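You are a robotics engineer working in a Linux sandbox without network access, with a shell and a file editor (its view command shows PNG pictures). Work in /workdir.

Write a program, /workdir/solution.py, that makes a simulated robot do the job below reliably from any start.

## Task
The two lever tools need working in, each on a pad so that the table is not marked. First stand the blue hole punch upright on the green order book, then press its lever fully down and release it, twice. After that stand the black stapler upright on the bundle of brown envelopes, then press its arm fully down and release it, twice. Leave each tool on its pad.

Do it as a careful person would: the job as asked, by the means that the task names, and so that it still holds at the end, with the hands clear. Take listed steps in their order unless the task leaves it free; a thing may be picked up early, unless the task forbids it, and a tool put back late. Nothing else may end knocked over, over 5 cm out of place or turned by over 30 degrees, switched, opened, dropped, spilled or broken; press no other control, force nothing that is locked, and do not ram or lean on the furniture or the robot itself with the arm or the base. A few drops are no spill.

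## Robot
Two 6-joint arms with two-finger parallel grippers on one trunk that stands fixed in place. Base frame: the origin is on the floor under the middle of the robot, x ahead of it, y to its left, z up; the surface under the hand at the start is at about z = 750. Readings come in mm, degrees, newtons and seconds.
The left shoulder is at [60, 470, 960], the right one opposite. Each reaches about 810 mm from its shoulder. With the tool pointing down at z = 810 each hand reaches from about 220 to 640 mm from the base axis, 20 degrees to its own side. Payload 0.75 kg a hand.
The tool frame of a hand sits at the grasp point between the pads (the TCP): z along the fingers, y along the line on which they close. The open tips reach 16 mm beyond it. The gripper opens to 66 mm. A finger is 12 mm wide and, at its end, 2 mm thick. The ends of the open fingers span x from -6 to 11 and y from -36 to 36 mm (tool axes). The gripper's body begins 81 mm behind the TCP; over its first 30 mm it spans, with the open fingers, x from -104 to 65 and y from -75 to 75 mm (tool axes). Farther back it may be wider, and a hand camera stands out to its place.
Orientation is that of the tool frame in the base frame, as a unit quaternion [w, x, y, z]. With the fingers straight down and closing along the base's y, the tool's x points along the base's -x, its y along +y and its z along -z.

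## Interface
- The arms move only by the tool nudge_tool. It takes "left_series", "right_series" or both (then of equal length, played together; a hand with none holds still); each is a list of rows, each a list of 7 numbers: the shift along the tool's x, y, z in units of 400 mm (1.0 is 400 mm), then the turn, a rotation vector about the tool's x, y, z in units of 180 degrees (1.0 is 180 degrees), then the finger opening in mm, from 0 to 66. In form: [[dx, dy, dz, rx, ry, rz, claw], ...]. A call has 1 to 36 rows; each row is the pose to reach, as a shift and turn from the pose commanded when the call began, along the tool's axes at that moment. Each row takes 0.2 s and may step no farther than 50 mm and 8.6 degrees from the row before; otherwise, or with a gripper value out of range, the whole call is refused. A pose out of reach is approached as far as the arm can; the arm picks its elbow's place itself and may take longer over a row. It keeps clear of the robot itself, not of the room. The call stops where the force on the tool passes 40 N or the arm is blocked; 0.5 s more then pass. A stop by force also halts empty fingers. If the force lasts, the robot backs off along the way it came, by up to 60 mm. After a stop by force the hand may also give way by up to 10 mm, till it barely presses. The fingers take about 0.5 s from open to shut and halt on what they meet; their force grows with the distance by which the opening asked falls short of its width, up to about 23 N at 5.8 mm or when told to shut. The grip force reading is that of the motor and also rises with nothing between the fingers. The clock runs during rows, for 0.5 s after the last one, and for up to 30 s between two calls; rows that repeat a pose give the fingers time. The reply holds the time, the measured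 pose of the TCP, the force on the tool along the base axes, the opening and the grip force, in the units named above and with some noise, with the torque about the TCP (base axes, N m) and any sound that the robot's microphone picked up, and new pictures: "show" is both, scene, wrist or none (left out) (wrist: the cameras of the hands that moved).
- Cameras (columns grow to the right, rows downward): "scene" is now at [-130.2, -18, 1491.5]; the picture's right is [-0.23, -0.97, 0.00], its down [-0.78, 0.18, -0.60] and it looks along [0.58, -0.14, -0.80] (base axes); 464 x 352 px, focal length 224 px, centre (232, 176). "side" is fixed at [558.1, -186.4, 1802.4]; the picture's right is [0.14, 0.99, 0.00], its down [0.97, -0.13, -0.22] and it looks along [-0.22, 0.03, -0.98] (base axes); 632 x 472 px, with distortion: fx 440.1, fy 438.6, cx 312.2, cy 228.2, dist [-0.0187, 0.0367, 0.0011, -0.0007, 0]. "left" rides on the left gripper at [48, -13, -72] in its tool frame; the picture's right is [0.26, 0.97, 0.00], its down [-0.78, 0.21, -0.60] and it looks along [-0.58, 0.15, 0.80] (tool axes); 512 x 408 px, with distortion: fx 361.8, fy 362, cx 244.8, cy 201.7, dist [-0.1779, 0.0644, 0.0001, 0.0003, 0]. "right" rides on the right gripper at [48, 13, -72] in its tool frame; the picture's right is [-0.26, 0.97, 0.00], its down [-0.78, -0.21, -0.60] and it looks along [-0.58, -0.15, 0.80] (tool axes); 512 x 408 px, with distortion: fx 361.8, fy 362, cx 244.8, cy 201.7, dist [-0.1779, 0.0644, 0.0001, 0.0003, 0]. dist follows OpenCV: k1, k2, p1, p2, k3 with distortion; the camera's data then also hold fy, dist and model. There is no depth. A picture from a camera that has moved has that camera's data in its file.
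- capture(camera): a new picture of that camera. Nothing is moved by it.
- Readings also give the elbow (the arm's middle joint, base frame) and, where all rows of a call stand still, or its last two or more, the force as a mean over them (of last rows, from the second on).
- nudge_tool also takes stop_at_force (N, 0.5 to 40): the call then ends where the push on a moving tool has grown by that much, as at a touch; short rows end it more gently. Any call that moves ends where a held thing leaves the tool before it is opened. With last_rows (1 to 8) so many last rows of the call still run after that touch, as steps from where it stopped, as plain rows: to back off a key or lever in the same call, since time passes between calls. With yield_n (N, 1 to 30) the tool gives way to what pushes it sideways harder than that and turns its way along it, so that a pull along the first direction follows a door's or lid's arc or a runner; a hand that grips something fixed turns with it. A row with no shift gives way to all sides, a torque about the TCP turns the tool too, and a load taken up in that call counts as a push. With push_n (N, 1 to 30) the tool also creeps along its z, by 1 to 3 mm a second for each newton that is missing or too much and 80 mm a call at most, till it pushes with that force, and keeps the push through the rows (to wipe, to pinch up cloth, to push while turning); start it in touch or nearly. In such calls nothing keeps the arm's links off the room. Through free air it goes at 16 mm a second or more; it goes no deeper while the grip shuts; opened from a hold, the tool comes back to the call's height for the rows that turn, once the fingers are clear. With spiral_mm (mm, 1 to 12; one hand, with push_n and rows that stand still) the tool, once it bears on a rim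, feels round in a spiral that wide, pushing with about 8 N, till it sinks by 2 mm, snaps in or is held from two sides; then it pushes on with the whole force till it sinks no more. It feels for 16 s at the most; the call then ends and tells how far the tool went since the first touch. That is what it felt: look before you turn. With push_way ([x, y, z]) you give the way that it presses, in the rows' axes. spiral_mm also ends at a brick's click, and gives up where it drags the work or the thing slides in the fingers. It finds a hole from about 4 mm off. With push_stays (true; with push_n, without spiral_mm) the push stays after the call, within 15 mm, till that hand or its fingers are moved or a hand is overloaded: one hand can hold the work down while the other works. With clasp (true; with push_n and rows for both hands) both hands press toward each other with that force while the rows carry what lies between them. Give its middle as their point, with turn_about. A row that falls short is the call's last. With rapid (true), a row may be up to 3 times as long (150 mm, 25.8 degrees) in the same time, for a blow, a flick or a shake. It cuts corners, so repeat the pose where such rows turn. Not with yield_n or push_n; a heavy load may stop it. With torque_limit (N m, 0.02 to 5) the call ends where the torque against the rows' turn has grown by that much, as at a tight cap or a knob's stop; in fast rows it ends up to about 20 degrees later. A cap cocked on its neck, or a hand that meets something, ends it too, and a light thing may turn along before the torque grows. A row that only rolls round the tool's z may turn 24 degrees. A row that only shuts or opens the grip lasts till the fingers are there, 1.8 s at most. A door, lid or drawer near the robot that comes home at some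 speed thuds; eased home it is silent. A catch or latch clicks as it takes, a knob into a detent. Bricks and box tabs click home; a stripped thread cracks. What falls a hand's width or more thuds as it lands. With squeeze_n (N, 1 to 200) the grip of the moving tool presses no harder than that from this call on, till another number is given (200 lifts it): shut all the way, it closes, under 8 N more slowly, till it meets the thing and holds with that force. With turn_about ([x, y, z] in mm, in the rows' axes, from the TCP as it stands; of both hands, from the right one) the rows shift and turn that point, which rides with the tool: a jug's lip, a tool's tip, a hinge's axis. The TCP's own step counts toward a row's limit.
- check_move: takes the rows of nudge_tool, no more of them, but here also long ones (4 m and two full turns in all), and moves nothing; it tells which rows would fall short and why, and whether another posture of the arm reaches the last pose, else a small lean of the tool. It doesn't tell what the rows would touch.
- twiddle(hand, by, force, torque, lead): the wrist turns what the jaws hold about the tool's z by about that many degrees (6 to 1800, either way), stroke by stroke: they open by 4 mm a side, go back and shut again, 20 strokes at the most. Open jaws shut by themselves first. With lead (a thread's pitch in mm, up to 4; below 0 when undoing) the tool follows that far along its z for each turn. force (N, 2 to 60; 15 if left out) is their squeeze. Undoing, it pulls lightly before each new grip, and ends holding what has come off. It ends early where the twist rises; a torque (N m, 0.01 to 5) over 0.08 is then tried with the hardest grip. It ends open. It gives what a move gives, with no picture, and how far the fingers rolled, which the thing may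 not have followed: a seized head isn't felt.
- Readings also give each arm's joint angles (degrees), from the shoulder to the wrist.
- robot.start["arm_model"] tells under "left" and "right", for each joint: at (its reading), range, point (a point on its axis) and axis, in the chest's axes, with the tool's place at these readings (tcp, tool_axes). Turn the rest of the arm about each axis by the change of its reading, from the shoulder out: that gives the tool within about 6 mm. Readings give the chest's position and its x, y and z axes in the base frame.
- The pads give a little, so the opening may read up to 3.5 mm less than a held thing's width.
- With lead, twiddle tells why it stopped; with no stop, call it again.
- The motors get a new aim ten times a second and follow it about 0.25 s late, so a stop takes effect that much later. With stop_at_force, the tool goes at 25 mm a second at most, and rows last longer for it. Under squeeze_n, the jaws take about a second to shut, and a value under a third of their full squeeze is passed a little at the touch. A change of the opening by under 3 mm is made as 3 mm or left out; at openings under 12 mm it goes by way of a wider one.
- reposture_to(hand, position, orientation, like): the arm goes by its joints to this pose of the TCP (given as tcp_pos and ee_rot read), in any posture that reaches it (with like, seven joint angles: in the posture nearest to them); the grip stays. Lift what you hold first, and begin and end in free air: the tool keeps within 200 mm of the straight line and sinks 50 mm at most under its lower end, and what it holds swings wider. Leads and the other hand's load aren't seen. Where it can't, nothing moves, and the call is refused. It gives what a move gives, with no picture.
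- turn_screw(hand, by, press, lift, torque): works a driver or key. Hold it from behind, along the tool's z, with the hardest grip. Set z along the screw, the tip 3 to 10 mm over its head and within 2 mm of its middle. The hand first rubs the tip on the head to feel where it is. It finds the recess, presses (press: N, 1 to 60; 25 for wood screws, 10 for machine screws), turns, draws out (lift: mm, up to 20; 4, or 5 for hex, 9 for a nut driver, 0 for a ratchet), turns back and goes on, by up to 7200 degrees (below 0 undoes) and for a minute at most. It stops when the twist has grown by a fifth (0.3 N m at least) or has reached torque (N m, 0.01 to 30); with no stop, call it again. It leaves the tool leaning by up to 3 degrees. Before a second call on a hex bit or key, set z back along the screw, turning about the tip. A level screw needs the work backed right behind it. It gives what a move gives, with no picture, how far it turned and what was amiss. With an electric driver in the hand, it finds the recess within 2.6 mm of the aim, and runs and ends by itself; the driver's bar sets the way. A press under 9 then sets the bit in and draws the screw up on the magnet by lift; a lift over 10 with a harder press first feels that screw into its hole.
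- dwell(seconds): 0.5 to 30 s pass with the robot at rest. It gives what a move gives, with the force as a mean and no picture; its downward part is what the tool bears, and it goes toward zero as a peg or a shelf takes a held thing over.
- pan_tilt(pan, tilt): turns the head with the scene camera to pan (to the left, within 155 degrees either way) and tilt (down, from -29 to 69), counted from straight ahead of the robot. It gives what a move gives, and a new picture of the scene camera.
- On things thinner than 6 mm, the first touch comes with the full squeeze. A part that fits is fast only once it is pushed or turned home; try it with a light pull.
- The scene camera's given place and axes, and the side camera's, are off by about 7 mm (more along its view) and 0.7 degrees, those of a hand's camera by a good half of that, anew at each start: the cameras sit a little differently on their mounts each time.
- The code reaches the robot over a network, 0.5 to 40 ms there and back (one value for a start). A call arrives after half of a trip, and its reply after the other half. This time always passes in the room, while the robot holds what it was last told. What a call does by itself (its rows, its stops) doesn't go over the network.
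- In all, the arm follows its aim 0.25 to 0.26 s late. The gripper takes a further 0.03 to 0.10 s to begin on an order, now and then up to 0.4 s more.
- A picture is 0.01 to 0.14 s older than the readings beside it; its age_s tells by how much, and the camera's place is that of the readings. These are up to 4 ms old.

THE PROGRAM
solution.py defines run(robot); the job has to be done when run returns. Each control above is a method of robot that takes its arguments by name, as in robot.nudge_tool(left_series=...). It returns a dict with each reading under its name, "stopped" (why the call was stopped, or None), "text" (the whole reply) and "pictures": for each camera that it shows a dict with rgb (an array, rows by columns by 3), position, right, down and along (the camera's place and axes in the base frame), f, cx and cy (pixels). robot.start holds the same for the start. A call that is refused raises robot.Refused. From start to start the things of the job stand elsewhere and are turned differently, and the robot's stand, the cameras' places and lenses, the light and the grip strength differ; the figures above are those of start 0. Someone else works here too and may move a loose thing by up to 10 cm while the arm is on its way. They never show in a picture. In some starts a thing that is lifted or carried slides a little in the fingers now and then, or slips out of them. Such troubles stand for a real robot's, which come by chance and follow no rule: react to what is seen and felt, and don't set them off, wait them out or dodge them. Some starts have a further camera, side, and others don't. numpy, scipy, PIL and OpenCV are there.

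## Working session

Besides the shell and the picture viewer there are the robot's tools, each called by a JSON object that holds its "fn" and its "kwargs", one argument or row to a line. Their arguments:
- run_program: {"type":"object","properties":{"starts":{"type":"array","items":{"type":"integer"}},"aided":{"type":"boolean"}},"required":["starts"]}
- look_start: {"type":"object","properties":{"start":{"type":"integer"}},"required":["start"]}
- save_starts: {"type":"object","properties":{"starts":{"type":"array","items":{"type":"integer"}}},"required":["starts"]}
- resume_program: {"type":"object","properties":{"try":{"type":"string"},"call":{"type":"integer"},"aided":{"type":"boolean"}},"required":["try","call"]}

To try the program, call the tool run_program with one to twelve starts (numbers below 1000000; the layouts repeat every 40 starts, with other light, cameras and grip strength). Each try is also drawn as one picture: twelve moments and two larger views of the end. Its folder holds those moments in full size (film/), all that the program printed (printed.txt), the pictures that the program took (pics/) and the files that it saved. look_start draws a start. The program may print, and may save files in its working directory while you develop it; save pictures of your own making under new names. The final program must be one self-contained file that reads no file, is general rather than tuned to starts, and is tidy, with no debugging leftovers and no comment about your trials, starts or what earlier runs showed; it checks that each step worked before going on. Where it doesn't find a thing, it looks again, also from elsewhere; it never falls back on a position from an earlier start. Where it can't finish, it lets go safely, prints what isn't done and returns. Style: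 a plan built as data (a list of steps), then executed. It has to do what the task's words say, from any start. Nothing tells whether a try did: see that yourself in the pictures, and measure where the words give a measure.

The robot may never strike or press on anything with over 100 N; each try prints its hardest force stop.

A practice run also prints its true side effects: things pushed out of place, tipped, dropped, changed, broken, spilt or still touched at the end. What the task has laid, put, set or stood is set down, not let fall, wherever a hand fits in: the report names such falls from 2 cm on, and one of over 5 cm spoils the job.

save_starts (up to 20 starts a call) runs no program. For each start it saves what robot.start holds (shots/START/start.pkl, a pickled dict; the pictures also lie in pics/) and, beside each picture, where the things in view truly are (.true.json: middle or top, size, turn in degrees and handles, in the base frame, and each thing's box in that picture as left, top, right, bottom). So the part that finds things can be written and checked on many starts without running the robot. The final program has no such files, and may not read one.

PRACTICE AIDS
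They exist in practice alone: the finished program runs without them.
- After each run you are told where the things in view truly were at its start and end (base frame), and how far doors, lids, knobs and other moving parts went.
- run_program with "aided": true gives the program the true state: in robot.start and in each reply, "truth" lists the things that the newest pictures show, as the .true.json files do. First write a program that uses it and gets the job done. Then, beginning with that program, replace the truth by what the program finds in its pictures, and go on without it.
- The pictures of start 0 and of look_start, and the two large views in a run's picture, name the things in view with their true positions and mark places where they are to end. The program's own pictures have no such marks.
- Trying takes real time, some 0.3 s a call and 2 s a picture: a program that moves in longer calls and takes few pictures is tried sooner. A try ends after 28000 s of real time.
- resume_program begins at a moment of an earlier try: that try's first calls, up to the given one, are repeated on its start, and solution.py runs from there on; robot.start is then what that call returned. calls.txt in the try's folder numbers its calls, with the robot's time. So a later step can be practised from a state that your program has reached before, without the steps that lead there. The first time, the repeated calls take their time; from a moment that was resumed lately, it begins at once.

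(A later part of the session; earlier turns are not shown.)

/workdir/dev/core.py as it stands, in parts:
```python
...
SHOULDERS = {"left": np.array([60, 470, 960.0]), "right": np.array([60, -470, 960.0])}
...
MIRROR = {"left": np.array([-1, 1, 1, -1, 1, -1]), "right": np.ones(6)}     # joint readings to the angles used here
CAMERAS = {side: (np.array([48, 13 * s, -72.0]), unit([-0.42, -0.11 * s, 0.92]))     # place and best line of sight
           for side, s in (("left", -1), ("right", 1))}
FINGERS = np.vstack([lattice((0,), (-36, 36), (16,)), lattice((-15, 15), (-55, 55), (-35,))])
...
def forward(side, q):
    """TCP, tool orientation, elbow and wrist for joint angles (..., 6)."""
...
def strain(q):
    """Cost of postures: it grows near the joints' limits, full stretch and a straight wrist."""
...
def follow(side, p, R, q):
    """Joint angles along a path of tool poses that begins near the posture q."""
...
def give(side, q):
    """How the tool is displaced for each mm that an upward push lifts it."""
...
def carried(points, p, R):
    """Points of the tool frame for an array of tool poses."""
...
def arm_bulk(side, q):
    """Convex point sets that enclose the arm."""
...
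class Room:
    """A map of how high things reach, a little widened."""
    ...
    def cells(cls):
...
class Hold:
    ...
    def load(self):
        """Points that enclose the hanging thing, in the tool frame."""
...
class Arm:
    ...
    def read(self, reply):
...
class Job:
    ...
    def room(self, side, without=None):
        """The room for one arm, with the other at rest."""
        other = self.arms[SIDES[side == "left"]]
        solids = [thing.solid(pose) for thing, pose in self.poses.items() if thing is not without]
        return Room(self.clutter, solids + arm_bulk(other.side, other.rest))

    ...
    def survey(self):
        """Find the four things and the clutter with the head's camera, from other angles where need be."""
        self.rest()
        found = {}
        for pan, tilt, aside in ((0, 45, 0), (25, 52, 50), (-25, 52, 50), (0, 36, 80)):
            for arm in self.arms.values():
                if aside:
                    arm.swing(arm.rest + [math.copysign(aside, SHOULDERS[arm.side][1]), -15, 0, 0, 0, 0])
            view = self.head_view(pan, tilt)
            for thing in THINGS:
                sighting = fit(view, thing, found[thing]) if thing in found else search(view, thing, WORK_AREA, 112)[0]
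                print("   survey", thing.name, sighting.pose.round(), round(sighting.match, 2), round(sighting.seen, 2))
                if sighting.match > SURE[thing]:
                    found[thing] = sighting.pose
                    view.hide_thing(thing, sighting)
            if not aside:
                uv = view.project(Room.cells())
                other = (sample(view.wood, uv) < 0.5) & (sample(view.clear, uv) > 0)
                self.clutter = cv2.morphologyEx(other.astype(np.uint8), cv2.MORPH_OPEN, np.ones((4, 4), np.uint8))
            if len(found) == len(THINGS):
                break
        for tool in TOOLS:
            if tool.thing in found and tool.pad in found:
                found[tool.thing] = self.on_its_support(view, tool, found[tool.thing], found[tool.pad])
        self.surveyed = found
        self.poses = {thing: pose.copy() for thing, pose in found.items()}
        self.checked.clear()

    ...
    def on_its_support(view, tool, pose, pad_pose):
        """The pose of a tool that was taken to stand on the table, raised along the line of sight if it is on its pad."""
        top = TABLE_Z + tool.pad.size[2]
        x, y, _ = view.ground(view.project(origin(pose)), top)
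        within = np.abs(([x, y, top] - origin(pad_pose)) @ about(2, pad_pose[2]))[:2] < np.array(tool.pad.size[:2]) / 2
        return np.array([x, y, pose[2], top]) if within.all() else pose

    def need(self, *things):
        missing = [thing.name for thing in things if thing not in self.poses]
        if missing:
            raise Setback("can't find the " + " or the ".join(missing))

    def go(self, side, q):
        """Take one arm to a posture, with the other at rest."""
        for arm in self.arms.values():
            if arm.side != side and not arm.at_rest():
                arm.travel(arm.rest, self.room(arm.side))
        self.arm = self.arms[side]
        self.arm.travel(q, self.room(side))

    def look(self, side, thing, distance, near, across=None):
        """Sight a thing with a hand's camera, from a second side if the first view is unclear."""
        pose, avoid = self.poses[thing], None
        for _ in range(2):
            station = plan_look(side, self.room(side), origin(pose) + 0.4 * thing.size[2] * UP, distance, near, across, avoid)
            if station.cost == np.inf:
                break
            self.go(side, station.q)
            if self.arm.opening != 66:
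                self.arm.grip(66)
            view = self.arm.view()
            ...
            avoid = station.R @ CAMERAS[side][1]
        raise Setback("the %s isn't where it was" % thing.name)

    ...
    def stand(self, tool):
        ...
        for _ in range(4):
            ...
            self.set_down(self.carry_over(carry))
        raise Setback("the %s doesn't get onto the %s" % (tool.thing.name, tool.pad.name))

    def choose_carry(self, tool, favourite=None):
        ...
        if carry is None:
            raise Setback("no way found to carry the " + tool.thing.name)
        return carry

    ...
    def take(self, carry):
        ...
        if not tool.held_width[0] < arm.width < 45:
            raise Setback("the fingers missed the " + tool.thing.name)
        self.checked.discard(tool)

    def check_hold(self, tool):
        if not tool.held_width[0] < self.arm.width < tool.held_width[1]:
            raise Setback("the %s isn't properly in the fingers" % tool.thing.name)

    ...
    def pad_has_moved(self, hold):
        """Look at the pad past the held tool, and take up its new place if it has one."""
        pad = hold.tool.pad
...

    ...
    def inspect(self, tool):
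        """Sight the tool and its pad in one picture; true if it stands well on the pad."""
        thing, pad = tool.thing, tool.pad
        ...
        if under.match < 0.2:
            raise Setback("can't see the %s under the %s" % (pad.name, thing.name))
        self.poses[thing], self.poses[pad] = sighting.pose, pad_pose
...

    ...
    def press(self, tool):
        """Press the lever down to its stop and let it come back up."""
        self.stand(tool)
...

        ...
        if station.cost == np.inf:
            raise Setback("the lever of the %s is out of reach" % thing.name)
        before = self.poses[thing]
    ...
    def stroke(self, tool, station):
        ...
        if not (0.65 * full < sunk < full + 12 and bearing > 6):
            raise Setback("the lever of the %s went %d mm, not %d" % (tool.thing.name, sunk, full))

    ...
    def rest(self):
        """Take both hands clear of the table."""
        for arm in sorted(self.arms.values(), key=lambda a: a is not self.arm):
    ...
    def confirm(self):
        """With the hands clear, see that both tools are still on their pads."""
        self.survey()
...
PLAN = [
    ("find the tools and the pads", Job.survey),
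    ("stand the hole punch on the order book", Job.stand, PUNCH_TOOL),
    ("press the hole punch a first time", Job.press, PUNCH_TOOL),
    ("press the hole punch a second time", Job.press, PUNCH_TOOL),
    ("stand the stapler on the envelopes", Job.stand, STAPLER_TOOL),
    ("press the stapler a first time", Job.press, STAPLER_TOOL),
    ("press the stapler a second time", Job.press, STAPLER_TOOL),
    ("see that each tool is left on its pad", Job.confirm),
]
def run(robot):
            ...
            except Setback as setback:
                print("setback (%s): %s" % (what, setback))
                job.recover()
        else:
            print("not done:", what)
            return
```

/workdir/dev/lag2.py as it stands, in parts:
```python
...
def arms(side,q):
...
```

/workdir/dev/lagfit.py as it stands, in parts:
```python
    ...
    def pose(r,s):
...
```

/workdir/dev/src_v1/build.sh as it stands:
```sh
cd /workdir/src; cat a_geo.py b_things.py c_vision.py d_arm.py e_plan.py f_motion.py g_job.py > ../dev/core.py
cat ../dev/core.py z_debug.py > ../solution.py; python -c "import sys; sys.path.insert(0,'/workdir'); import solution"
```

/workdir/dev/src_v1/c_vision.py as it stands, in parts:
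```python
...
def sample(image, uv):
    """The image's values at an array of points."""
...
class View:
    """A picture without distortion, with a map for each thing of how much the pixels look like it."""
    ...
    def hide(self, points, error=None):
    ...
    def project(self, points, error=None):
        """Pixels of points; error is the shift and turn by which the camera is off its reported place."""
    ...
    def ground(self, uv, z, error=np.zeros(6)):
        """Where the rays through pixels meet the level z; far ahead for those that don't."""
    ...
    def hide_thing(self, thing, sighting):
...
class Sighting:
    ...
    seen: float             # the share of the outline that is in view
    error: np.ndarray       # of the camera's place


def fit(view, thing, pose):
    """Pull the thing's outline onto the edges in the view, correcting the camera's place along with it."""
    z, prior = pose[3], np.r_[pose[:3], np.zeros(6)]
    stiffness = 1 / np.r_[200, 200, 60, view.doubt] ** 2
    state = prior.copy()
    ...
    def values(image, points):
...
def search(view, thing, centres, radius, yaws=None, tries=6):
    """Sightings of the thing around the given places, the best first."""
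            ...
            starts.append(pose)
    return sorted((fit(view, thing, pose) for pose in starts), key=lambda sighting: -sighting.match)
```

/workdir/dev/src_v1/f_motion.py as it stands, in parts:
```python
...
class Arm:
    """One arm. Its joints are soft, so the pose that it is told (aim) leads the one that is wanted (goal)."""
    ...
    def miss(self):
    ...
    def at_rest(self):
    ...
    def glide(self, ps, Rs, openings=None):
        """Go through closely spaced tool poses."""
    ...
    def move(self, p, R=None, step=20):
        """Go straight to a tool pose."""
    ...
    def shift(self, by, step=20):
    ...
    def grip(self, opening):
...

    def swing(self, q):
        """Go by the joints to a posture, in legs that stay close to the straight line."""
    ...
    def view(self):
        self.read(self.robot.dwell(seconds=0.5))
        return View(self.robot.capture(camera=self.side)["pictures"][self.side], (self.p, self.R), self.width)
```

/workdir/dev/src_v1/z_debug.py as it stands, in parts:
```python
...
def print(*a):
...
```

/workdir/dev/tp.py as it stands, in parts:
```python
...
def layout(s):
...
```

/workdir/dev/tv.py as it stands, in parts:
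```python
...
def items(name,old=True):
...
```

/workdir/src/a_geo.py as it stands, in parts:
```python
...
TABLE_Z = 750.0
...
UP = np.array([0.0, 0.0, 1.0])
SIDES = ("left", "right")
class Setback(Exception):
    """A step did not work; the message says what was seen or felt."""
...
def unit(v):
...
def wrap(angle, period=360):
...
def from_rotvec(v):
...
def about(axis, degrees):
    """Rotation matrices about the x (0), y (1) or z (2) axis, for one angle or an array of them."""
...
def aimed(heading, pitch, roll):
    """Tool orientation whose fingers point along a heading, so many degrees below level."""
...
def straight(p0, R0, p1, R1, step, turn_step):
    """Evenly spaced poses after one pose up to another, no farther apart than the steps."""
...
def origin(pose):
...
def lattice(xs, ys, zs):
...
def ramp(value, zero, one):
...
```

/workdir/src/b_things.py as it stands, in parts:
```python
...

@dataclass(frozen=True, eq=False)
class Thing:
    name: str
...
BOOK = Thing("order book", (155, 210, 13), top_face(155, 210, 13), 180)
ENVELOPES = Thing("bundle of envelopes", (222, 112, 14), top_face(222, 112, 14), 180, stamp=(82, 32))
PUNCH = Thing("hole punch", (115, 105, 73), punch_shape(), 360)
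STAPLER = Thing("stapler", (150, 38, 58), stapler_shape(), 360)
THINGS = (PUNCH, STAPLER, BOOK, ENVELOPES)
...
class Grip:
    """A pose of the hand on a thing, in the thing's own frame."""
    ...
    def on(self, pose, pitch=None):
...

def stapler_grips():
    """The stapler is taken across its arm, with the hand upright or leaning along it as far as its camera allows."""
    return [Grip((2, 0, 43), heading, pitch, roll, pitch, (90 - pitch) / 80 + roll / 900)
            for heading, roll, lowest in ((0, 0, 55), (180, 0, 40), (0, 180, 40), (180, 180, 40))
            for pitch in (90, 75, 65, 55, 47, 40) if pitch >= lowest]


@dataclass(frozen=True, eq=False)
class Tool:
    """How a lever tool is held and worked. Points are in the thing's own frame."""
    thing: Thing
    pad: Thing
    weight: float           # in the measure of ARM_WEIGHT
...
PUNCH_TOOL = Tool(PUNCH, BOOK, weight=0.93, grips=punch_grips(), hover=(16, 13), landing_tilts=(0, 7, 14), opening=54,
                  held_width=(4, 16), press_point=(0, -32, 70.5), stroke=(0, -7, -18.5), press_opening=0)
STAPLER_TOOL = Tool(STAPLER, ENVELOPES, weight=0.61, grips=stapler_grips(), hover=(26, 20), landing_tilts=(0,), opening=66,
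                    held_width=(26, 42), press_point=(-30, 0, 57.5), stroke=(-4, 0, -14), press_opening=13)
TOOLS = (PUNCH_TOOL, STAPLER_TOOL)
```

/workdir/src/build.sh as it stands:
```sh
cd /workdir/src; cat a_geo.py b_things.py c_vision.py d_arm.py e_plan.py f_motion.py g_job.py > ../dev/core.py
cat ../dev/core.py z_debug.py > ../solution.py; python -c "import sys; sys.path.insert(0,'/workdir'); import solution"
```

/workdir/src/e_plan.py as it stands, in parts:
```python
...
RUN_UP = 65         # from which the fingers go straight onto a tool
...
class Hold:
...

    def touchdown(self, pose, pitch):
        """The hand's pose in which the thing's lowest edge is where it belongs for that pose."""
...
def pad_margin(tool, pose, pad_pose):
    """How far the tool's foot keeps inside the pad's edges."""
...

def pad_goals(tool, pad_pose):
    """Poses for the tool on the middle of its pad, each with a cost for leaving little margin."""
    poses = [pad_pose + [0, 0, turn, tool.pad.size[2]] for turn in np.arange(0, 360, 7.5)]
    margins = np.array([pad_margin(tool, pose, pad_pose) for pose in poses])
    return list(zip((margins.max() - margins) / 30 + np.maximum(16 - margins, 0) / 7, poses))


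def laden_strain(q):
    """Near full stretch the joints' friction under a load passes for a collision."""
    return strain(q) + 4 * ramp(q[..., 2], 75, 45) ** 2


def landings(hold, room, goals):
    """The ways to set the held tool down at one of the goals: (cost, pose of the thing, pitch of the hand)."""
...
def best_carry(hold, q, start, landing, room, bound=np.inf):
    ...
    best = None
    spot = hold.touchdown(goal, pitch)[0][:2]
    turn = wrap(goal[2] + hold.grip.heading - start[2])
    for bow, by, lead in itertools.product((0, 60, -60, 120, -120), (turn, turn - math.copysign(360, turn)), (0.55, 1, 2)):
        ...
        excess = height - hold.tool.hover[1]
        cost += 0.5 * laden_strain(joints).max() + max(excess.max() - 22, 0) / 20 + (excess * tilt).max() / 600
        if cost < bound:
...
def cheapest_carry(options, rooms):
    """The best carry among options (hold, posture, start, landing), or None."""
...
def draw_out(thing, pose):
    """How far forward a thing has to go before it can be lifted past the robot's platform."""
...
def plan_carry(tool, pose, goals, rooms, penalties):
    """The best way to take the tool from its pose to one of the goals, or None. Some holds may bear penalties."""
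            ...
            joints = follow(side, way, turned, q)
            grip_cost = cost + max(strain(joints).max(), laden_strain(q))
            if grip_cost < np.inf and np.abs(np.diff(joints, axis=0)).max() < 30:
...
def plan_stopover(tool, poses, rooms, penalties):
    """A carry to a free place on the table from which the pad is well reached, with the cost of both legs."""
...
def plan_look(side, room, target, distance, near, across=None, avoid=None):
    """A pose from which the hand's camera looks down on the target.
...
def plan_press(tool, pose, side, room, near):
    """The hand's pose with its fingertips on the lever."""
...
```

```bash
cd /workdir/dev; cat > t12.py <<'E'
from tv import *
rows=[]
for f in sorted(glob.glob('../runs/00[789]_*/log.pkl')+glob.glob('../runs/010_*/log.pkl')):
    L=pickle.load(open(f,'rb')); last=None
    for i,(n,kw,r) in enumerate(L):
        if isinstance(r,str) or 'clock' not in r: continue
        for side in SIDES:
            if last is None or not(side+'_series' in kw or kw.get('hand')==side): continue
            q=np.delete(r[side+'_joint angles'],2)*MIRROR[side]; q0=np.delete(last[side+'_joint angles'],2)*MIRROR[side]
            w=r[side+'_gripper_width']; ld=0 if w>45 or w<4 or 11<w<15 else (1 if w>26 else 2)
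            rows.append((min(q[2],q0[2]),q[2],ld,np.sign(round(q[1]-q0[1])),np.sign(round(q[2]-q0[2])),np.linalg.norm(r[side+'_force']),bool(r['stopped'])))
            if r['stopped']: print(f[8:20],i,n,q0.round(),q.round(),w,r[side+'_force'],r['stopped'][:50])
        last=r
A=np.array(rows,float)
for ld in (0,1,2):
  for d2,d3 in ((-1,1),(1,1),(0,1),(-1,-1),(1,-1),(-1,0),(1,0)):
    out=''
    for lo,hi in ((28,42),(42,50),(50,58),(58,66),(66,80),(80,180)):
        m=(A[:,2]==ld)&(A[:,3]==d2)&(A[:,4]==d3)&(A[:,1]>=lo)&(A[:,1]<hi)
        out+=f'  {m.sum():3d}:{A[m,5].max() if m.any() else 0:3.0f}'
    print(ld,f'{d2:2d} {d3:2d}',out)
m=(A[:,4]==1)&(A[:,0]<56); print(A[m][np.argsort(A[m,0])][:30].round())
E
python t12.py
```

```text
008_start10/ 17 nudge_tool [ -2.  26. 115.  16.  85. -75.] [ -2.  18. 113.  16.  95. -72.] 0.0 [1.3, 0.9, -0.1] stopped in row 7 (right hand): the held thing left
010_start0/l 26 nudge_tool [ 45.  54.  58.   8.  18. -10.] [ 44.  53.  65.  25.  16. -30.] 32.8 [-13.0, -10.6, -0.1] stopped in row 4 (right hand): the force on the to
010_start10/ 27 nudge_tool [-31.  59.  54. 110. -42. -88.] [-31.  56.  65. 104. -37. -82.] 32.7 [-18.3, 10.7, 4.5] stopped in row 4 (left hand): the force on the too
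010_start12/ 73 nudge_tool [ -33.   64.   55. -100.   44.   31.] [ -34.   62.   59. -102.   43.   34.] 8.9 [-19.3, 12.4, 5.7] stopped in row 5 (left hand): the force on the too
010_start13/ 13 nudge_tool [-36.   7. 123.   0.  50.  58.] [-36.  13. 126.   0.  39.  57.] 65.8 [1.5, -0.5, 3.2] stopped in row 7 (left hand): the force on the too
0 -1  1     0:  0    1: 34    0:  0   11: 27   29: 28  200: 21
0  1  1     0:  0    0:  0    1:  8    7:  8    5:  8   51: 18
0  0  1     0:  0    1: 20   13: 28   57: 29   47: 23   11: 16
0 -1 -1     0:  0    1: 10    5: 13   20: 11   11: 16    8: 12
0  1 -1     1: 31    0:  0   20: 27   43: 27   37: 24  147: 21
0 -1  0     0:  0    2: 17   21: 27   30: 28   29: 23   65: 14
0  1  0     0:  0    0:  0   13: 24   29: 23   26: 22  130: 17
1 -1  1     0:  0    0:  0    1: 18    5: 30    1: 27   24: 23
1  1  1     0:  0    0:  0    0:  0    0:  0    0:  0    0:  0
1  0  1     0:  0    0:  0    2:  7    0:  0    0:  0    0:  0
1 -1 -1     0:  0    0:  0    0:  0    0:  0    0:  0    6: 14
1  1 -1     0:  0    7: 34   24: 33    8: 28    6: 22   28: 22
1 -1  0     0:  0    0:  0    4: 23    1: 13    1:  6    4: 19
1  1  0     0:  0    1: 25    5: 32    1: 18    1: 18    0:  0
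2 -1  1     0:  0    0:  0    0:  0    1: 24    0:  0   43: 25
2  1  1     0:  0    0:  0    0:  0    0:  0    0:  0   13: 22
2  0  1     0:  0    0:  0    0:  0    0:  0    0:  0    4: 23
2 -1 -1     0:  0    0:  0    1: 13    0:  0    2: 13    5: 19
2  1 -1     0:  0    0:  0    2: 28    0:  0    4: 18   65: 21
2 -1  0     0:  0    0:  0    0:  0    0:  0    2: 16   12: 24
2  1  0     0:  0    0:  0    0:  0    0:  0    1: 26   38: 19
[[ 27.  83.   0.  -1.   1.  16.   0.]
 [ 28.  84.   0.  -1.   1.  17.   0.]
 [ 28.  84.   0.  -1.   1.  17.   0.]
 [ 38.  89.   0.  -1.   1.  18.   0.]
 [ 38.  89.   0.  -1.   1.  18.   0.]
 [ 41.  49.   0.   0.   1.  20.   0.]
 [ 44.  47.   0.  -1.   1.  34.   0.]
 [ 46.  60.   0.  -1.   1.  27.   0.]
 [ 47.  82.   0.  -1.   1.  21.   0.]
 [ 48.  68.   0.  -1.   1.  23.   0.]
 [ 48.  98.   2.  -1.   1.  19.   0.]
 [ 49.  55.   0.   0.   1.  28.   0.]
 [ 49.  68.   0.  -1.   1.  26.   0.]
 [ 49.  69.   0.  -1.   1.  25.   0.]
 [ 49.  96.   0.  -1.   1.  17.   0.]
 [ 50.  78.   1.  -1.   1.  27.   0.]
 [ 50.  92.   2.  -1.   1.  15.   0.]
 [ 50.  51.   1.   0.   1.   7.   0.]
 [ 51.  96.   0.  -1.   1.  16.   0.]
 [ 51. 141.   0.  -1.   1.  10.   0.]
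 [ 51.  75.   0.  -1.   1.  22.   0.]
 [ 51.  66.   0.  -1.   1.  26.   0.]
 [ 51. 141.   0.  -1.   1.  10.   0.]
 [ 51.  65.   0.  -1.   1.  26.   0.]
 [ 52.  66.   0.  -1.   1.  25.   0.]
 [ 52.  53.   0.   0.   1.   7.   0.]
 [ 52.  63.   0.  -1.   1.  25.   0.]
 [ 52.  69.   0.  -1.   1.  28.   0.]
 [ 52.  62.   1.  -1.   1.  30.   0.]
 [ 52. 141.   0.  -1.   1.  11.   0.]]
```

```bash
cd /workdir/src; python - <<'E'
p='e_plan.py'; s=open(p).read()
s=s.replace('''def laden_strain(q):
    """Near full stretch the joints' friction under a load passes for a collision."""
    return strain(q) + 4 * ramp(q[..., 2], 75, 45) ** 2
''','''def laden_strain(q, drawing_in=False):
    """Near full stretch the joints' friction under a load passes for a collision, above all as the arm draws in."""
    return strain(q) + 4 * ramp(q[..., 2] - 10 * drawing_in, 66, 42) ** 2
''')
s=s.replace("cost += 0.5 * laden_strain(joints).max() + max(","cost += 0.5 * laden_strain(joints, np.gradient(joints[:, 2]) > 0.2).max()\n        cost += max(")
s=s.replace("laden_strain(q))","laden_strain(q, True))")
open(p,'w').write(s)
E
sh build.sh; cd ../dev; (python tp.py 0 0 0 20 > /tmp/a.txt & python tp.py 0 0 20 40 > /tmp/b.txt; wait; cat /tmp/a.txt /tmp/b.txt | awk -F'|' '{ if (NF>1) {split($3,a," c"); if (substr(a[2],1,3)+0>1.5) print $1 $3} else print}')
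```

```text
 0  r p40 h180 r   0 c2.6 m 21 z40 t 0  99  58 e0 0.1s P35 53 3.0
 1  l p40 h180 r   0 c3.6 m  6 z40 t 0  83  61 e0 0.1s P42 64 1.3
 2  l p40 h  0 r 180 c4.3 m  6 z40 t 0 133  62 e0 1.3s P60 60 1.7
 5  r p40 h  0 r 180 c3.1 m 21 z40 t 0 120  61 e0 0.1s P50 67 1.9
   stopover stapler 8.2 2.3 left 90 [270.  19. -85. 750.] [350.7  26.8 270.  750. ]
 7  l p47 h  0 r 180 c2.5 m 14 z40 t 0 100  61 e0 0.1s P60 65 1.7
 8  l p40 h180 r   0 c4.5 m 14 z40 t 0  82  54 e0 1.7s P35 56 2.4
   stopover stapler 11.4 3.7 left 90 [334. 187.  12. 750.] [403.3 112.  225.  750. ]
   stopover stapler 8.4 6.6 left 75 [396. 170. -17. 750.] [447.6  43.7 270.  750. ]
10  r p40 h180 r   0 c4.5 m 14 z40 t 0  69  54 e0 1.6s P35 51 3.3
11  l p65 h  0 r   0 c1.6 m 21 z40 t 0 110  58 e0 0.1s P70 65 0.4
   stopover stapler 5.6 3.8 left 90 [338.  96. 158. 750.] [338.  96. 180. 750.]
16  l p47 h180 r   0 c2.1 m 21 z40 t 0 109  58 e0 1.4s P42 53 2.1
21  l p40 h  0 r 180 c4.3 m 14 z40 t 0  92  56 e0 1.1s P50 65 1.9
22  l p55 h  0 r   0 c2.3 m 21 z40 t 0 112  56 e0 0.1s P60 65 0.7
   stopover stapler 6.2 3.3 right 90 [ 290.  -74. -125.  750.] [367.7 -56.9 135.  750. ]
   stopover stapler 5.6 3.6 left 90 [294. 101. -33. 750.] [382.8  95.3  90.  750. ]
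34  l p40 h180 r   0 c2.0 m 21 z40 t 0  96  66 e0 0.1s P35 62 1.7
37  l p40 h180 r   0 c6.7 m-10 z40 t 0  90  64 e0 2.0s P35 59 1.9
39  l p47 h180 r   0 c2.5 m 29 z40 t 0  67  62 e0 0.1s P42 63 1.4
```

```bash
cd /workdir/src; python - <<'E'
p='e_plan.py'; s=open(p).read()
a=s.index('def pad_goals'); b=s.index('def laden_strain')
s=s[:a]+'''def pad_goals(tool, pad_pose):
    """Poses for the tool on its pad, in the middle or a little nearer, each with a cost for leaving little margin."""
    poses = [pad_pose + [-nearer, 0, turn, tool.pad.size[2]] for turn in np.arange(0, 360, 7.5) for nearer in (0, 14)]
    margins = np.array([pad_margin(tool, pose, pad_pose) for pose in poses])
    costs = (margins.max() - margins) / 30 + np.maximum(16 - margins, 0) / 7
    return [(cost + (pad_pose[0] - pose[0]) / 40, pose) for cost, pose in zip(costs, poses)]


'''+s[b:]
open(p,'w').write(s)
E
sh build.sh; cd ../dev; (python tp.py 0 0 0 20 > /tmp/a.txt & python tp.py 0 0 20 40 > /tmp/b.txt; wait; cat /tmp/a.txt /tmp/b.txt | awk -F'|' '{ if (NF>1) {split($3,a," c"); if (substr(a[2],1,3)+0>1.5) print $1 $3} else print}'); python - <<'E'
from tp import *
for s in (37,10,8,21,2): print(s,{t.name[:4]:p.round().tolist() for t,p in layout(s).items()})
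E
```

```text
 0  r p40 h180 r   0 c2.6 m 21 z40 t 0  99  58 e0 0.1s P35 53 3.0
 1  l p40 h180 r   0 c3.6 m  6 z40 t 0  83  61 e0 0.1s P42 64 1.3
 2  l p40 h  0 r 180 c4.3 m  6 z40 t 0 133  62 e0 1.7s P60 60 1.7
 5  r p40 h  0 r 180 c2.9 m 24 z40 t 0 120  61 e0 0.2s P50 69 1.9
   stopover stapler 7.9 2.3 left 90 [270.  19. -85. 750.] [350.7  26.8 270.  750. ]
 7  l p47 h  0 r 180 c2.5 m 14 z40 t 0 100  61 e0 0.3s P60 65 1.7
 8  l p40 h180 r   0 c3.8 m 12 z40 t 0  82  58 e0 0.2s P35 60 1.9
   stopover stapler 9.3 3.7 left 90 [334. 187.  12. 750.] [403.3 112.  225.  750. ]
   stopover stapler 8.4 6.6 left 75 [396. 170. -17. 750.] [447.6  43.7 270.  750. ]
10  r p40 h180 r   0 c4.5 m 14 z40 t 0  69  54 e0 2.9s P35 51 3.3
16  l p55 h180 r   0 c3.4 m 18 z40 t 0 116  53 e0 0.1s P42 59 1.6
21  l p40 h  0 r 180 c4.0 m 11 z40 t 0  92  61 e0 1.6s P50 70 1.9
22  l p55 h  0 r   0 c2.1 m 17 z40 t 0 112  59 e0 0.1s P60 67 0.7
   stopover stapler 5.8 3.3 right 90 [ 290.  -74. -125.  750.] [367.7 -56.9 135.  750. ]
   stopover stapler 5.6 3.6 left 90 [294. 101. -33. 750.] [382.8  95.3  90.  750. ]
34  l p40 h180 r   0 c2.0 m 21 z40 t 0  96  66 e0 0.1s P35 62 1.7
37  l p40 h180 r   0 c6.7 m-10 z40 t 0  90  64 e0 2.7s P35 59 1.9
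39  l p47 h180 r   0 c2.5 m 29 z40 t 0  67  62 e0 0.1s P42 63 1.4
37 {'hole': [277.0, -184.0, -163.0, 750.0], 'stap': [373.0, -15.0, 161.0, 750.0], 'orde': [608.0, -254.0, 104.0, 750.0], 'bund': [590.0, 29.0, -109.0, 750.0]}
10 {'hole': [275.0, -412.0, 65.0, 750.0], 'stap': [396.0, 170.0, -17.0, 750.0], 'orde': [568.0, -251.0, 77.0, 750.0], 'bund': [582.0, 16.0, 80.0, 750.0]}
8 {'hole': [369.0, -114.0, -166.0, 750.0], 'stap': [380.0, 221.0, -103.0, 750.0], 'orde': [579.0, -224.0, -102.0, 750.0], 'bund': [577.0, -2.0, 6.0, 750.0]}
21 {'hole': [319.0, -198.0, -173.0, 750.0], 'stap': [406.0, 134.0, 29.0, 750.0], 'orde': [571.0, -242.0, 161.0, 750.0], 'bund': [633.0, 72.0, -171.0, 750.0]}
2 {'hole': [421.0, -212.0, -25.0, 750.0], 'stap': [381.0, 222.0, -72.0, 750.0], 'orde': [647.0, -204.0, 176.0, 750.0], 'bund': [570.0, 44.0, 75.0, 750.0]}
```

```bash
cd /workdir/src; python - <<'E'
p='b_things.py'; s=open(p).read()
a=s.index('def stapler_grips'); b=s.index('@dataclass(frozen=True, eq=False)\nclass Tool')
s=s[:a]+'''def stapler_grips():
    """The stapler is taken across its arm, with the hand upright or leaning along it.

    A hand that leans far takes it off its middle, which keeps the hand's camera clear of its end.
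    """
    ways = ((0, 0, 2, (90, 75, 65, 55)), (180, 0, 2, (90, 75, 65, 55, 47, 40)), (0, 0, -6, (43, 32)), (180, 0, 8, (32,)),
            (0, 180, 2, (90, 75, 65, 55, 47, 40)), (180, 180, 2, (90, 75, 65, 55, 47, 40)))     # heading, roll, x, pitches
    return [Grip((x, 0, 43), heading, pitch, roll, pitch, (90 - pitch) / 80 + roll / 900 + abs(x - 2) / 7)
            for heading, roll, x, pitches in ways for pitch in pitches]


'''+s[b:]
open(p,'w').write(s)
E
sh build.sh; cd ../dev; (python tp.py 0 0 0 20 > /tmp/a.txt & python tp.py 0 0 20 40 > /tmp/b.txt; wait; cat /tmp/a.txt /tmp/b.txt | awk -F'|' '{ if (NF>1) {split($3,a," c"); if (substr(a[2],1,3)+0>1.5) print $1 $3} else print}')
```

```text
 0  r p40 h180 r   0 c2.6 m 21 z40 t 0  99  58 e0 0.2s P35 53 3.0
 1  l p40 h180 r   0 c3.6 m  6 z40 t 0  83  61 e0 0.1s P42 64 1.3
 2  l p32 h  0 r   0 c4.0 m 14 z40 t 0 135  61 e0 0.2s P50 66 1.1
 5  r p32 h  0 r   0 c2.5 m 36 z40 t 0 124  65 e0 0.2s P42 69 1.2
   stopover stapler 7.9 2.3 left 90 [270.  19. -85. 750.] [350.7  26.8 270.  750. ]
 7  l p47 h  0 r 180 c2.5 m 14 z40 t 0 100  61 e0 0.3s P60 65 1.7
 8  l p40 h180 r   0 c3.8 m 12 z40 t 0  82  58 e0 0.1s P35 60 1.9
   stopover stapler 9.0 3.7 left 90 [334. 187.  12. 750.] [403.3 112.  225.  750. ]
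10  l p32 h  0 r   0 c5.2 m  6 z40 t 0 131  63 e0 2.2s P42 67 1.2
16  l p55 h180 r   0 c3.4 m 18 z40 t 0 116  53 e0 0.1s P42 59 1.6
21  l p32 h  0 r   0 c3.5 m 19 z40 t 0  90  65 e0 0.2s P42 69 1.2
22  l p55 h  0 r   0 c2.1 m 17 z40 t 0 112  59 e0 0.1s P60 67 0.7
23  l p43 h  0 r   0 c3.1 m 29 z40 t 0  71  62 e0 0.1s P50 66 0.9
   stopover stapler 5.6 3.6 left 90 [294. 101. -33. 750.] [382.8  95.3  90.  750. ]
34  l p40 h180 r   0 c2.0 m 21 z40 t 0  96  66 e0 0.2s P35 62 1.7
   stopover stapler 6.7 6.7 left 65 [373. -15. 161. 750.] [373. -15.  90. 750.]
37  r p32 h  0 r   0 c4.5 m 21 z40 t 0 102  57 e0 4.1s P42 62 1.4
39  l p47 h180 r   0 c2.5 m 29 z40 t 0  67  62 e0 0.1s P42 63 1.4
```

```bash
cd /workdir/src; cat > g_job.py <<'E'


# ---------------------------------------------------------------- the job

WORK_AREA = lattice((300, 520, 740), (-550, -330, -110, 110, 330, 550), (TABLE_Z,))
SURE = {PUNCH: 0.48, STAPLER: 0.48, BOOK: 0.5, ENVELOPES: 0.33}     # least match in the head's picture
SURE_CLOSE_UP = 0.3


def same_place(a, b, within=32):
    return math.dist(a[:2], b[:2]) < within and abs(wrap(a[2] - b[2], 180)) < 15


class Job:
    def __init__(self, robot):
        self.robot = robot
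        self.arms = {side: Arm(robot, side) for side in SIDES}
        self.arm = self.arms["right"]       # the one that moved last
        self.hold = None                    # what that one holds, and how
        self.penalties = Counter()          # for the holds that went wrong
        self.poses = {}                     # where each thing is, as well as is known
        self.checked = set()                # the tools seen from close by to stand on their pads
        self.clutter = np.full(Room.SHAPE, 100 / Room.CLUTTER_HEIGHT)

    # ------------------------------------------------------------ knowing the room

    def room(self, side, without=None):
        """The room for one arm, with the other at rest."""
        other = self.arms[SIDES[side == "left"]]
        solids = [thing.solid(pose) for thing, pose in self.poses.items() if thing is not without]
        return Room(self.clutter, solids + arm_bulk(other.side, other.rest))

    def rooms(self, without):
        return {side: self.room(side, without) for side in SIDES}

    def head_view(self, pan=0, tilt=45):
        view = View(self.robot.pan_tilt(pan=pan, tilt=tilt)["pictures"]["scene"])
        for arm in self.arms.values():
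            for solid in arm_bulk(arm.side, arm.q):
                view.hide(solid)
        return view

    def survey(self):
        """Find the four things and the clutter with the head's camera, from other angles where need be."""
        self.rest()
        found = {}
        for pan, tilt, aside in ((0, 45, 0), (25, 52, 50), (-25, 52, 50), (0, 36, 80)):
            for arm in self.arms.values():
                if aside:
                    arm.swing(arm.rest + [math.copysign(aside, SHOULDERS[arm.side][1]), -15, 0, 0, 0, 0])
            view = self.head_view(pan, tilt)
            for thing in THINGS:
                sighting = fit(view, thing, found[thing]) if thing in found else search(view, thing, WORK_AREA, 112)[0]
                print("   survey", thing.name, sighting.pose.round(), round(sighting.match, 2), round(sighting.seen, 2))
                if sighting.match > SURE[thing]:
                    found[thing] = sighting.pose
                    view.hide_thing(thing, sighting)
            if not aside:
                uv = view.project(Room.cells())
                other = (sample(view.wood, uv) < 0.5) & (sample(view.clear, uv) > 0)
                self.clutter = cv2.morphologyEx(other.astype(np.uint8), cv2.MORPH_OPEN, np.ones((4, 4), np.uint8))
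            if len(found) == len(THINGS):
                break
        for tool in TOOLS:
            if tool.thing in found and tool.pad in found:
                found[tool.thing] = self.on_its_support(view, tool, found[tool.thing], found[tool.pad])
        self.poses = found
        self.checked.clear()

    @staticmethod
    def on_its_support(view, tool, pose, pad_pose):
        """The pose of a tool that was taken to stand on the table, raised along the line of sight if it is on its pad."""
        top = TABLE_Z + tool.pad.size[2]
        x, y, _ = view.ground(view.project(origin(pose)), top)
        within = np.abs(([x, y, top] - origin(pad_pose)) @ about(2, pad_pose[2]))[:2] < np.array(tool.pad.size[:2]) / 2
        return np.array([x, y, pose[2], top]) if within.all() else pose

    def need(self, *things):
        missing = [thing.name for thing in things if thing not in self.poses]
        if missing:
            raise Setback("can't find the " + " or the ".join(missing))

    def go(self, side, q):
        """Take one arm to a posture, with the other at rest."""
        for arm in self.arms.values():
            if arm.side != side and not arm.at_rest():
                arm.travel(arm.rest, self.room(arm.side))
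        self.arm = self.arms[side]
        self.arm.travel(q, self.room(side))

    def look(self, side, thing, distance, near, across=None):
        """Sight a thing with a hand's camera, from a second side if the first view is unclear."""
        pose, avoid = self.poses[thing], None
        for _ in range(2):
            target = origin(pose) + 0.4 * thing.size[2] * UP
            station = plan_look(side, self.room(side), target, distance, near, across, avoid)
            if station.cost == np.inf:
                break
            self.go(side, station.q)
            if self.arm.opening != 66:
                self.arm.grip(66)
            view = self.arm.view()
            for radius, least in ((48, SURE_CLOSE_UP), (128, SURE_CLOSE_UP + 0.1)):
                sightings = search(view, thing, [origin(pose)], radius, tries=4)
                best = max(sightings, key=lambda s: s.match + 0.08 * (abs(wrap(s.pose[2] - pose[2])) < 30))
                print("   look", side, thing.name, best.as_read.round(), round(best.match, 2), [round(o.match, 2) for o in sightings], round(best.seen, 2))
                if best.match > least:
                    return view, best
            avoid = station.R @ CAMERAS[side][1]
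        raise Setback("the %s isn't where it was" % thing.name)

    def locate(self, side, thing, distance, near):
        """Take up a thing's place as a hand sees it from near a posture; true if it has stayed where it was."""
        before = self.poses[thing]
        self.poses[thing] = self.look(side, thing, distance, near)[1].as_read
        stayed = same_place(before, self.poses[thing])
        if not stayed and before[3] > TABLE_Z:
            raise Setback("the %s has moved on its pad" % thing.name)
        return stayed

    # ------------------------------------------------------------ standing a tool on its pad

    def stand(self, tool):
        """Bring the tool onto its pad, and see from close by that it stands well there."""
        self.need(tool.thing, tool.pad)
        for _ in range(4):
            if self.poses[tool.thing][3] > TABLE_Z and (tool in self.checked or self.inspect(tool)):
                return
            carry = self.carry_over(self.pick_up(tool))
            self.put_down()
            self.poses[tool.thing] = carry.goal
        raise Setback("the %s doesn't get onto the %s" % (tool.thing.name, tool.pad.name))

    def choose_carry(self, tool, favourite=None):
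        rooms, penalties = self.rooms(without=tool.thing), self.penalties.copy()
        penalties[favourite] -= 1
        carry = plan_carry(tool, self.poses[tool.thing], pad_goals(tool, self.poses[tool.pad]), rooms, penalties)
        if carry is None or carry.cost > 4:
            detour = plan_stopover(tool, self.poses, rooms, penalties)
            if detour and (carry is None or detour.cost < carry.cost):
                return detour
        if carry is None:
            raise Setback("no way found to carry the " + tool.thing.name)
        return carry

    def prepare(self, tool, favourite):
        """Plan the carry, and sight the pad and the tool from close to where the hand will be at each."""
        thing, pad = tool.thing, tool.pad
        carry, pad_seen_by = self.choose_carry(tool, favourite), None
        for _ in range(4):
            hold, before = carry.hold, self.poses[thing]
            if before[3] < carry.goal[3] and pad_seen_by != hold.side:
                self.locate(hold.side, pad, 320, carry.joints[-1])
                pad_seen_by = hold.side
            stayed = self.locate(hold.side, thing, 225, carry.q)
            if before[3] > TABLE_Z:
                self.poses[pad][:2] += self.poses[thing][:2] - before[:2]
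            carry = self.choose_carry(tool, hold)
            print("   plan", carry.hold.side, round(carry.hold.grip.heading), round(carry.hold.grip.pitch), round(carry.hold.grip.roll), carry.goal.round(), round(carry.cost, 1), carry.q.round(), carry.joints[-1].round(), "z", (carried(carry.hold.load, carry.p, carry.R)[..., 2].min(-1) - 750)[::3].round())
            if stayed and carry.hold.side == hold.side and np.abs(carry.q - self.arm.q).max() < 110:
                break
        return carry

    def pick_up(self, tool):
        """Grip the tool and lift it; gives the carry that is to follow."""
        thing, hold, doubted = tool.thing, None, None
        for _ in range(4):
            carry = self.prepare(tool, hold)
            hold, pose = carry.hold, self.poses[thing]
            if self.close_in(carry, sure=doubted is not None and same_place(doubted, pose, 15)):
                break
            doubted = pose
        else:
            raise Setback("the %s doesn't stay in its place" % thing.name)
        arm = self.arm
        self.checked.discard(tool)
        self.penalties[hold] += 1
        arm.creep(hold.grip.on(self.poses[thing])[0])
        arm.grip(0)
        print("   closed", arm.width, arm.miss.round(1))
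        if not tool.held_width[0] < arm.width < 45:
            raise Setback("the fingers missed the " + thing.name)
        self.hold, arm.weight = hold, tool.weight
        if draw_out(thing, pose):
            arm.shift(8 * UP, step=8)
            arm.shift([draw_out(thing, pose), 0, 0], step=10)
        arm.move(carry.p[0], step=10)
        print("   lifted", arm.width, arm.miss.round(1))
        self.check_hold()
        return carry

    def close_in(self, carry, sure):
        """Bring the fingers just short of the tool. Unless its place is sure, stop if it isn't seen there."""
        hold, thing = carry.hold, carry.hold.tool.thing
        p, R = hold.grip.on(self.poses[thing])
        way = p - np.outer((0, RUN_UP / 2, RUN_UP), R[:, 2])
        self.go(hold.side, follow(hold.side, way, np.array([R] * 3), carry.q)[-1])
        arm = self.arm
        arm.grip(hold.tool.opening)
        for distance in (RUN_UP, 38):
            pose = self.poses[thing]
            arm.move(hold.grip.on(pose)[0] - distance * R[:, 2], step=14)
            sighting = fit(arm.view(), thing, pose)
            print("   close", distance, (sighting.as_read - pose)[:3].round(), round(sighting.match, 2), round(sighting.seen, 2))
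            if sighting.match > 0.55 * min(max(sighting.seen, 0.25), 0.6) and same_place(sighting.as_read, pose, 20):
                sideways = about(2, pose[2] + hold.grip.heading)[:2, 1]
                self.poses[thing] = pose + np.r_[sideways * (sideways @ (sighting.as_read - pose)[:2]) / 2, 0, 0]
            elif not sure:
                arm.move(way[-1])
                return False
        return True

    def check_hold(self):
        tool = self.hold.tool
        if not tool.held_width[0] < self.arm.width < tool.held_width[1]:
            raise Setback("the %s isn't properly in the fingers" % tool.thing.name)

    def carry_over(self, carry):
        """Take the held tool over its goal, following the pad if that has been moved; gives the carry as it ended."""
        arm, hold = self.arm, carry.hold
        halt = (np.linalg.norm(carry.p[:, :2] - carry.p[-1, :2], axis=1) > 170).sum()
        for leg in filter(len, np.split(np.arange(len(carry.p)), [halt])):
            arm.glide(carry.p[leg], carry.R[leg])
            print("   carried", arm.width, arm.miss.round(1))
            self.check_hold()
            if carry.goal[3] > TABLE_Z and self.pad_has_moved():
                room = self.room(arm.side, without=hold.tool.thing)
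                ends = landings(hold, room, pad_goals(hold.tool, self.poses[hold.tool.pad]))
                onward = cheapest_carry([(hold, arm.q, carry.states[leg[-1]], end) for end in ends], {arm.side: room})
                if onward is None:
                    raise Setback("the %s has moved out of this hand's reach" % hold.tool.pad.name)
                return self.carry_over(onward)
        self.penalties[hold] -= 1
        return carry

    def pad_has_moved(self):
        """Look at the pad past the held tool, and take up its new place if it has one."""
        pad, pose = self.hold.tool.pad, self.poses[self.hold.tool.pad]
        view = self.head_view()
        view.hide(np.vstack([carried(self.hold.load * 1.15, self.arm.p + rise * UP, self.arm.R) for rise in (0, 35)]))
        old, new = fit(view, pad, pose), search(view, pad, [origin(pose)], 120)[0]
        print("   pad", (new.pose - pose).round(), round(old.match, 2), round(new.match, 2), round(new.seen, 2))
        if new.match < 0.8 * SURE[pad] or same_place(new.pose, pose, 40):
            return False
        if same_place(old.pose, pose, 40) and old.match > 0.8 * new.match:
            return False
        self.poses[pad] = new.pose
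        return True

    def put_down(self):
        """Lower the held tool till it is borne, open the fingers as it settles flat, and take the hand away."""
        arm, hold = self.arm, self.hold
        arm.lower(TABLE_Z + hold.grip.point[2] - 15)
        print("   set", arm.p.round(1), arm.miss.round(1), arm.push, arm.width)
        self.hold = None
        arm.release(hold.settling(arm.R))
        arm.withdraw()

    def inspect(self, tool):
        """Sight the tool and its pad in one picture; true if it stands well on the pad."""
        thing, pad = tool.thing, tool.pad
        across = self.poses[thing][2] if thing is STAPLER else None
        view, sighting = self.look(self.arm.side, thing, 320, self.arm.q, across)
        view.hide_thing(thing, sighting)
        under = search(view, pad, [origin(self.poses[pad])], 128, tries=4)[0]
        if under.match < 0.2:
            raise Setback("can't see the %s under the %s" % (pad.name, thing.name))
        top = TABLE_Z + pad.size[2]
        pad_pose = under.pose.copy()
        pad_pose[:2] = view.ground(view.project(np.r_[pad_pose[:2], top], under.error), top, sighting.error)[:2]
        margin, off = pad_margin(tool, sighting.pose, pad_pose), math.dist(sighting.pose[:2], pad_pose[:2])
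        print("   inspect", pad_pose.round(), round(under.match, 2), round(under.seen, 2), "margin", round(margin), "off", (sighting.pose - pad_pose).round())
        self.poses[thing], self.poses[pad] = sighting.pose, pad_pose
        if (margin > 2 and off < 30) or (margin > -8 and off < 15):
            self.checked.add(tool)
        return tool in self.checked

    # ------------------------------------------------------------ working a lever

    def press(self, tool):
        """Press the lever down to its stop and let it come back up."""
        self.stand(tool)
        thing = tool.thing
        rooms = self.rooms(without=thing)
        station = min((plan_press(tool, self.poses[thing], side, rooms[side], arm.q) for side, arm in self.arms.items()),
                      key=lambda option: option.cost + 1.5 * (option.side != self.arm.side))
        if station.cost < np.inf:
            self.locate(station.side, thing, 210, station.q)
            station = plan_press(tool, self.poses[thing], station.side, rooms[station.side], station.q)
        if station.cost == np.inf:
            raise Setback("the lever of the %s is out of reach" % thing.name)
        way = station.p + np.outer((0, 20, 40), UP)
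        self.go(station.side, follow(station.side, way, np.array([station.R] * 3), station.q)[-1])
        self.arm.grip(tool.press_opening)
        stroke = about(2, self.poses[thing][2]) @ tool.stroke
        travel = self.arm.push_home(station.p, stroke)
        self.arm.move(way[-1], step=12)
        if not 0.45 < travel / -stroke[2] < 1.8:
            raise Setback("the lever of the %s went %d mm, not %d" % (thing.name, travel, -stroke[2]))

    # ------------------------------------------------------------ ending

    def rest(self):
        """Take both hands clear of the table."""
        for arm in sorted(self.arms.values(), key=lambda a: a is not self.arm):
            if not arm.at_rest():
                arm.travel(arm.rest, self.room(arm.side))

    def confirm(self):
        """With the hands clear, see that both tools are still on their pads."""
        self.survey()
        for tool in TOOLS:
            self.need(tool.thing, tool.pad)
            if pad_margin(tool, self.poses[tool.thing], self.poses[tool.pad]) < -8:
                self.stand(tool)
        self.rest()

    def get_clear(self):
        """Put down whatever is held, and take the hand away from what it may touch."""
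        arm = self.arm
        for _ in range(3):
            try:
                if self.hold and arm.width > 3:
                    return self.put_down()
                self.hold, arm.weight = None, 0
                if arm.opening == 0 and arm.width > 3:
                    arm.release(np.zeros(3))
                if self.poses and carried(FINGERS, arm.p, arm.R)[:, 2].min() < TABLE_Z + 100:
                    arm.withdraw()
                return
            except Setback as setback:
                print("setback (getting clear):", setback)


PLAN = [
    ("find the tools and the pads", Job.survey),
    ("stand the hole punch on the order book", Job.stand, PUNCH_TOOL),
    ("press the hole punch a first time", Job.press, PUNCH_TOOL),
    ("press the hole punch a second time", Job.press, PUNCH_TOOL),
    ("stand the stapler on the envelopes", Job.stand, STAPLER_TOOL),
    ("press the stapler a first time", Job.press, STAPLER_TOOL),
    ("press the stapler a second time", Job.press, STAPLER_TOOL),
    ("see that each tool is left on its pad", Job.confirm),
]


def attempt(job, what, action, *arguments, tries=6):
    """Do one step; after a setback, get clear, look over the table anew and try again."""
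    for done in range(tries):
        try:
            if done and action is not Job.rest:
                job.survey()
            action(job, *arguments)
            return True
        except Setback as setback:
            print("setback (%s): %s" % (what, setback))
            job.get_clear()
    return False


def run(robot):
    job = Job(robot)
    for number, step in enumerate(PLAN):
        if not attempt(job, *step):
            attempt(job, "take the hands clear", Job.rest, tries=2)
            print("not done:", "; ".join(what for what, *_ in PLAN[number:]))
            return
        print("done:", step[0])
E
python - <<'E'
p='f_motion.py'; s=open(p).read()
s=s.replace('''    def swing(self, q):''','''    def creep(self, p):
        """Go straight to a point in short legs, and stop if something holds the hand back."""
        start, R, _, _ = forward(self.side, self.goal)
        for point in straight(start, R, p, R, 5, 5)[0]:
            self.move(point)
            print("      creep", self.miss.round(1))
            if max(self.miss[2], self.miss @ unit(start - p)) > 5:
                raise Setback("the fingers met something on their way")

    def lower(self, lowest):
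        """Go down in small steps till something bears the hand's load, or to the lowest height."""
        while self.target[2] > lowest - 10:
            self.shift(-3 * UP)
            print("      down", self.p[2], self.miss.round(1), self.push)
            if self.miss[2] > 6:
                break

    def release(self, by):
        """Open the fingers gradually, while the hand shifts by so much."""
        self.goal, self.weight = self.q, 0.0
        p, R, _, _ = forward(self.side, self.q)
        count = 6 + int(np.linalg.norm(by) / 6)
        self.glide(np.linspace(p, p + by, count), [R] * count, np.linspace(self.width + 4, min(self.width + 45, 66), count))

    def withdraw(self):
        """Leave a thing: upward if the fingers are at its sides, else back along them."""
        self.shift(RUN_UP * (UP if abs(self.R[2, 1]) < 0.25 else -self.R[:, 2]), step=14)

    def push_home(self, top, stroke):
        """Push a lever from its top along its stroke, till it goes no farther; gives how far down it went."""
        self.move(top + 14 * UP, step=10)
        yielding, full = give(self.side, self.goal), -stroke[2]
        heights, touch = [], self.p[2]
        for depth in np.arange(-11, full + 50, 3):
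            sunk = np.clip((touch - self.p[2]) / full, 0, 1)
            aside = sunk * stroke - max(self.miss[2], 0) * yielding
            self.move(top + np.r_[aside[:2], -depth])
            heights.append(self.p[2])
            print("      press", (self.p - top).round(1), self.miss.round(1), self.push)
            if self.miss[2] < 2:
                touch = self.p[2]
            if (len(heights) > 4 and heights[-5] - heights[-1] < 2) or self.push > 32 or self.p[2] < top[2] - full - 18:
                break
        print("   pressed", round(touch - self.p[2], 1), round(self.p[2] - top[2], 1), round(self.miss[2], 1), self.push)
        return touch - self.p[2]

    def swing(self, q):''')
open(p,'w').write(s)
p='e_plan.py'; s=open(p).read()
a=s.index('    def touchdown'); b=s.index('@dataclass\nclass Carry')
s=s[:a]+'''    def settling(self, R):
        """How the TCP shifts as the thing, hanging in that orientation, comes down flat about its lowest edge."""
        up = R @ aimed(self.grip.heading, self.grip.level_pitch, self.grip.roll)[2]
        lowest = R @ self.load[(self.load @ R[2]).argmin()]
        return lowest - from_rotvec(np.cross(up, UP)) @ lowest


'''+s[b:]
s=s.replace("    spot = hold.touchdown(goal, pitch)[0][:2]\n","    p, R = hold.grip.on(goal, pitch)\n    spot = (p - hold.settling(R))[:2]\n")
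open(p,'w').write(s)
p='c_vision.py'; s=open(p).read()
s=s.replace('''    error: np.ndarray       # of the camera's place
''','''    error: np.ndarray       # of the camera's place

    @property
    def as_read(self):
        """The pose in terms of the readings of the hand that saw it."""
        return self.pose - np.r_[self.error[:2], 0, 0]
''')
s=s.replace('''    return sorted((fit(view, thing, pose) for pose in starts), key=lambda sighting: -sighting.match)''','''    sightings = [fit(view, thing, pose) for pose in starts]
    if thing.symmetry == 360:
        sightings.append(fit(view, thing, max(sightings, key=lambda sighting: sighting.match).pose + [0, 0, 180, 0]))
    return sorted(sightings, key=lambda sighting: -sighting.match)''')
open(p,'w').write(s)
E
sh build.sh
```

```text
(no output)
```

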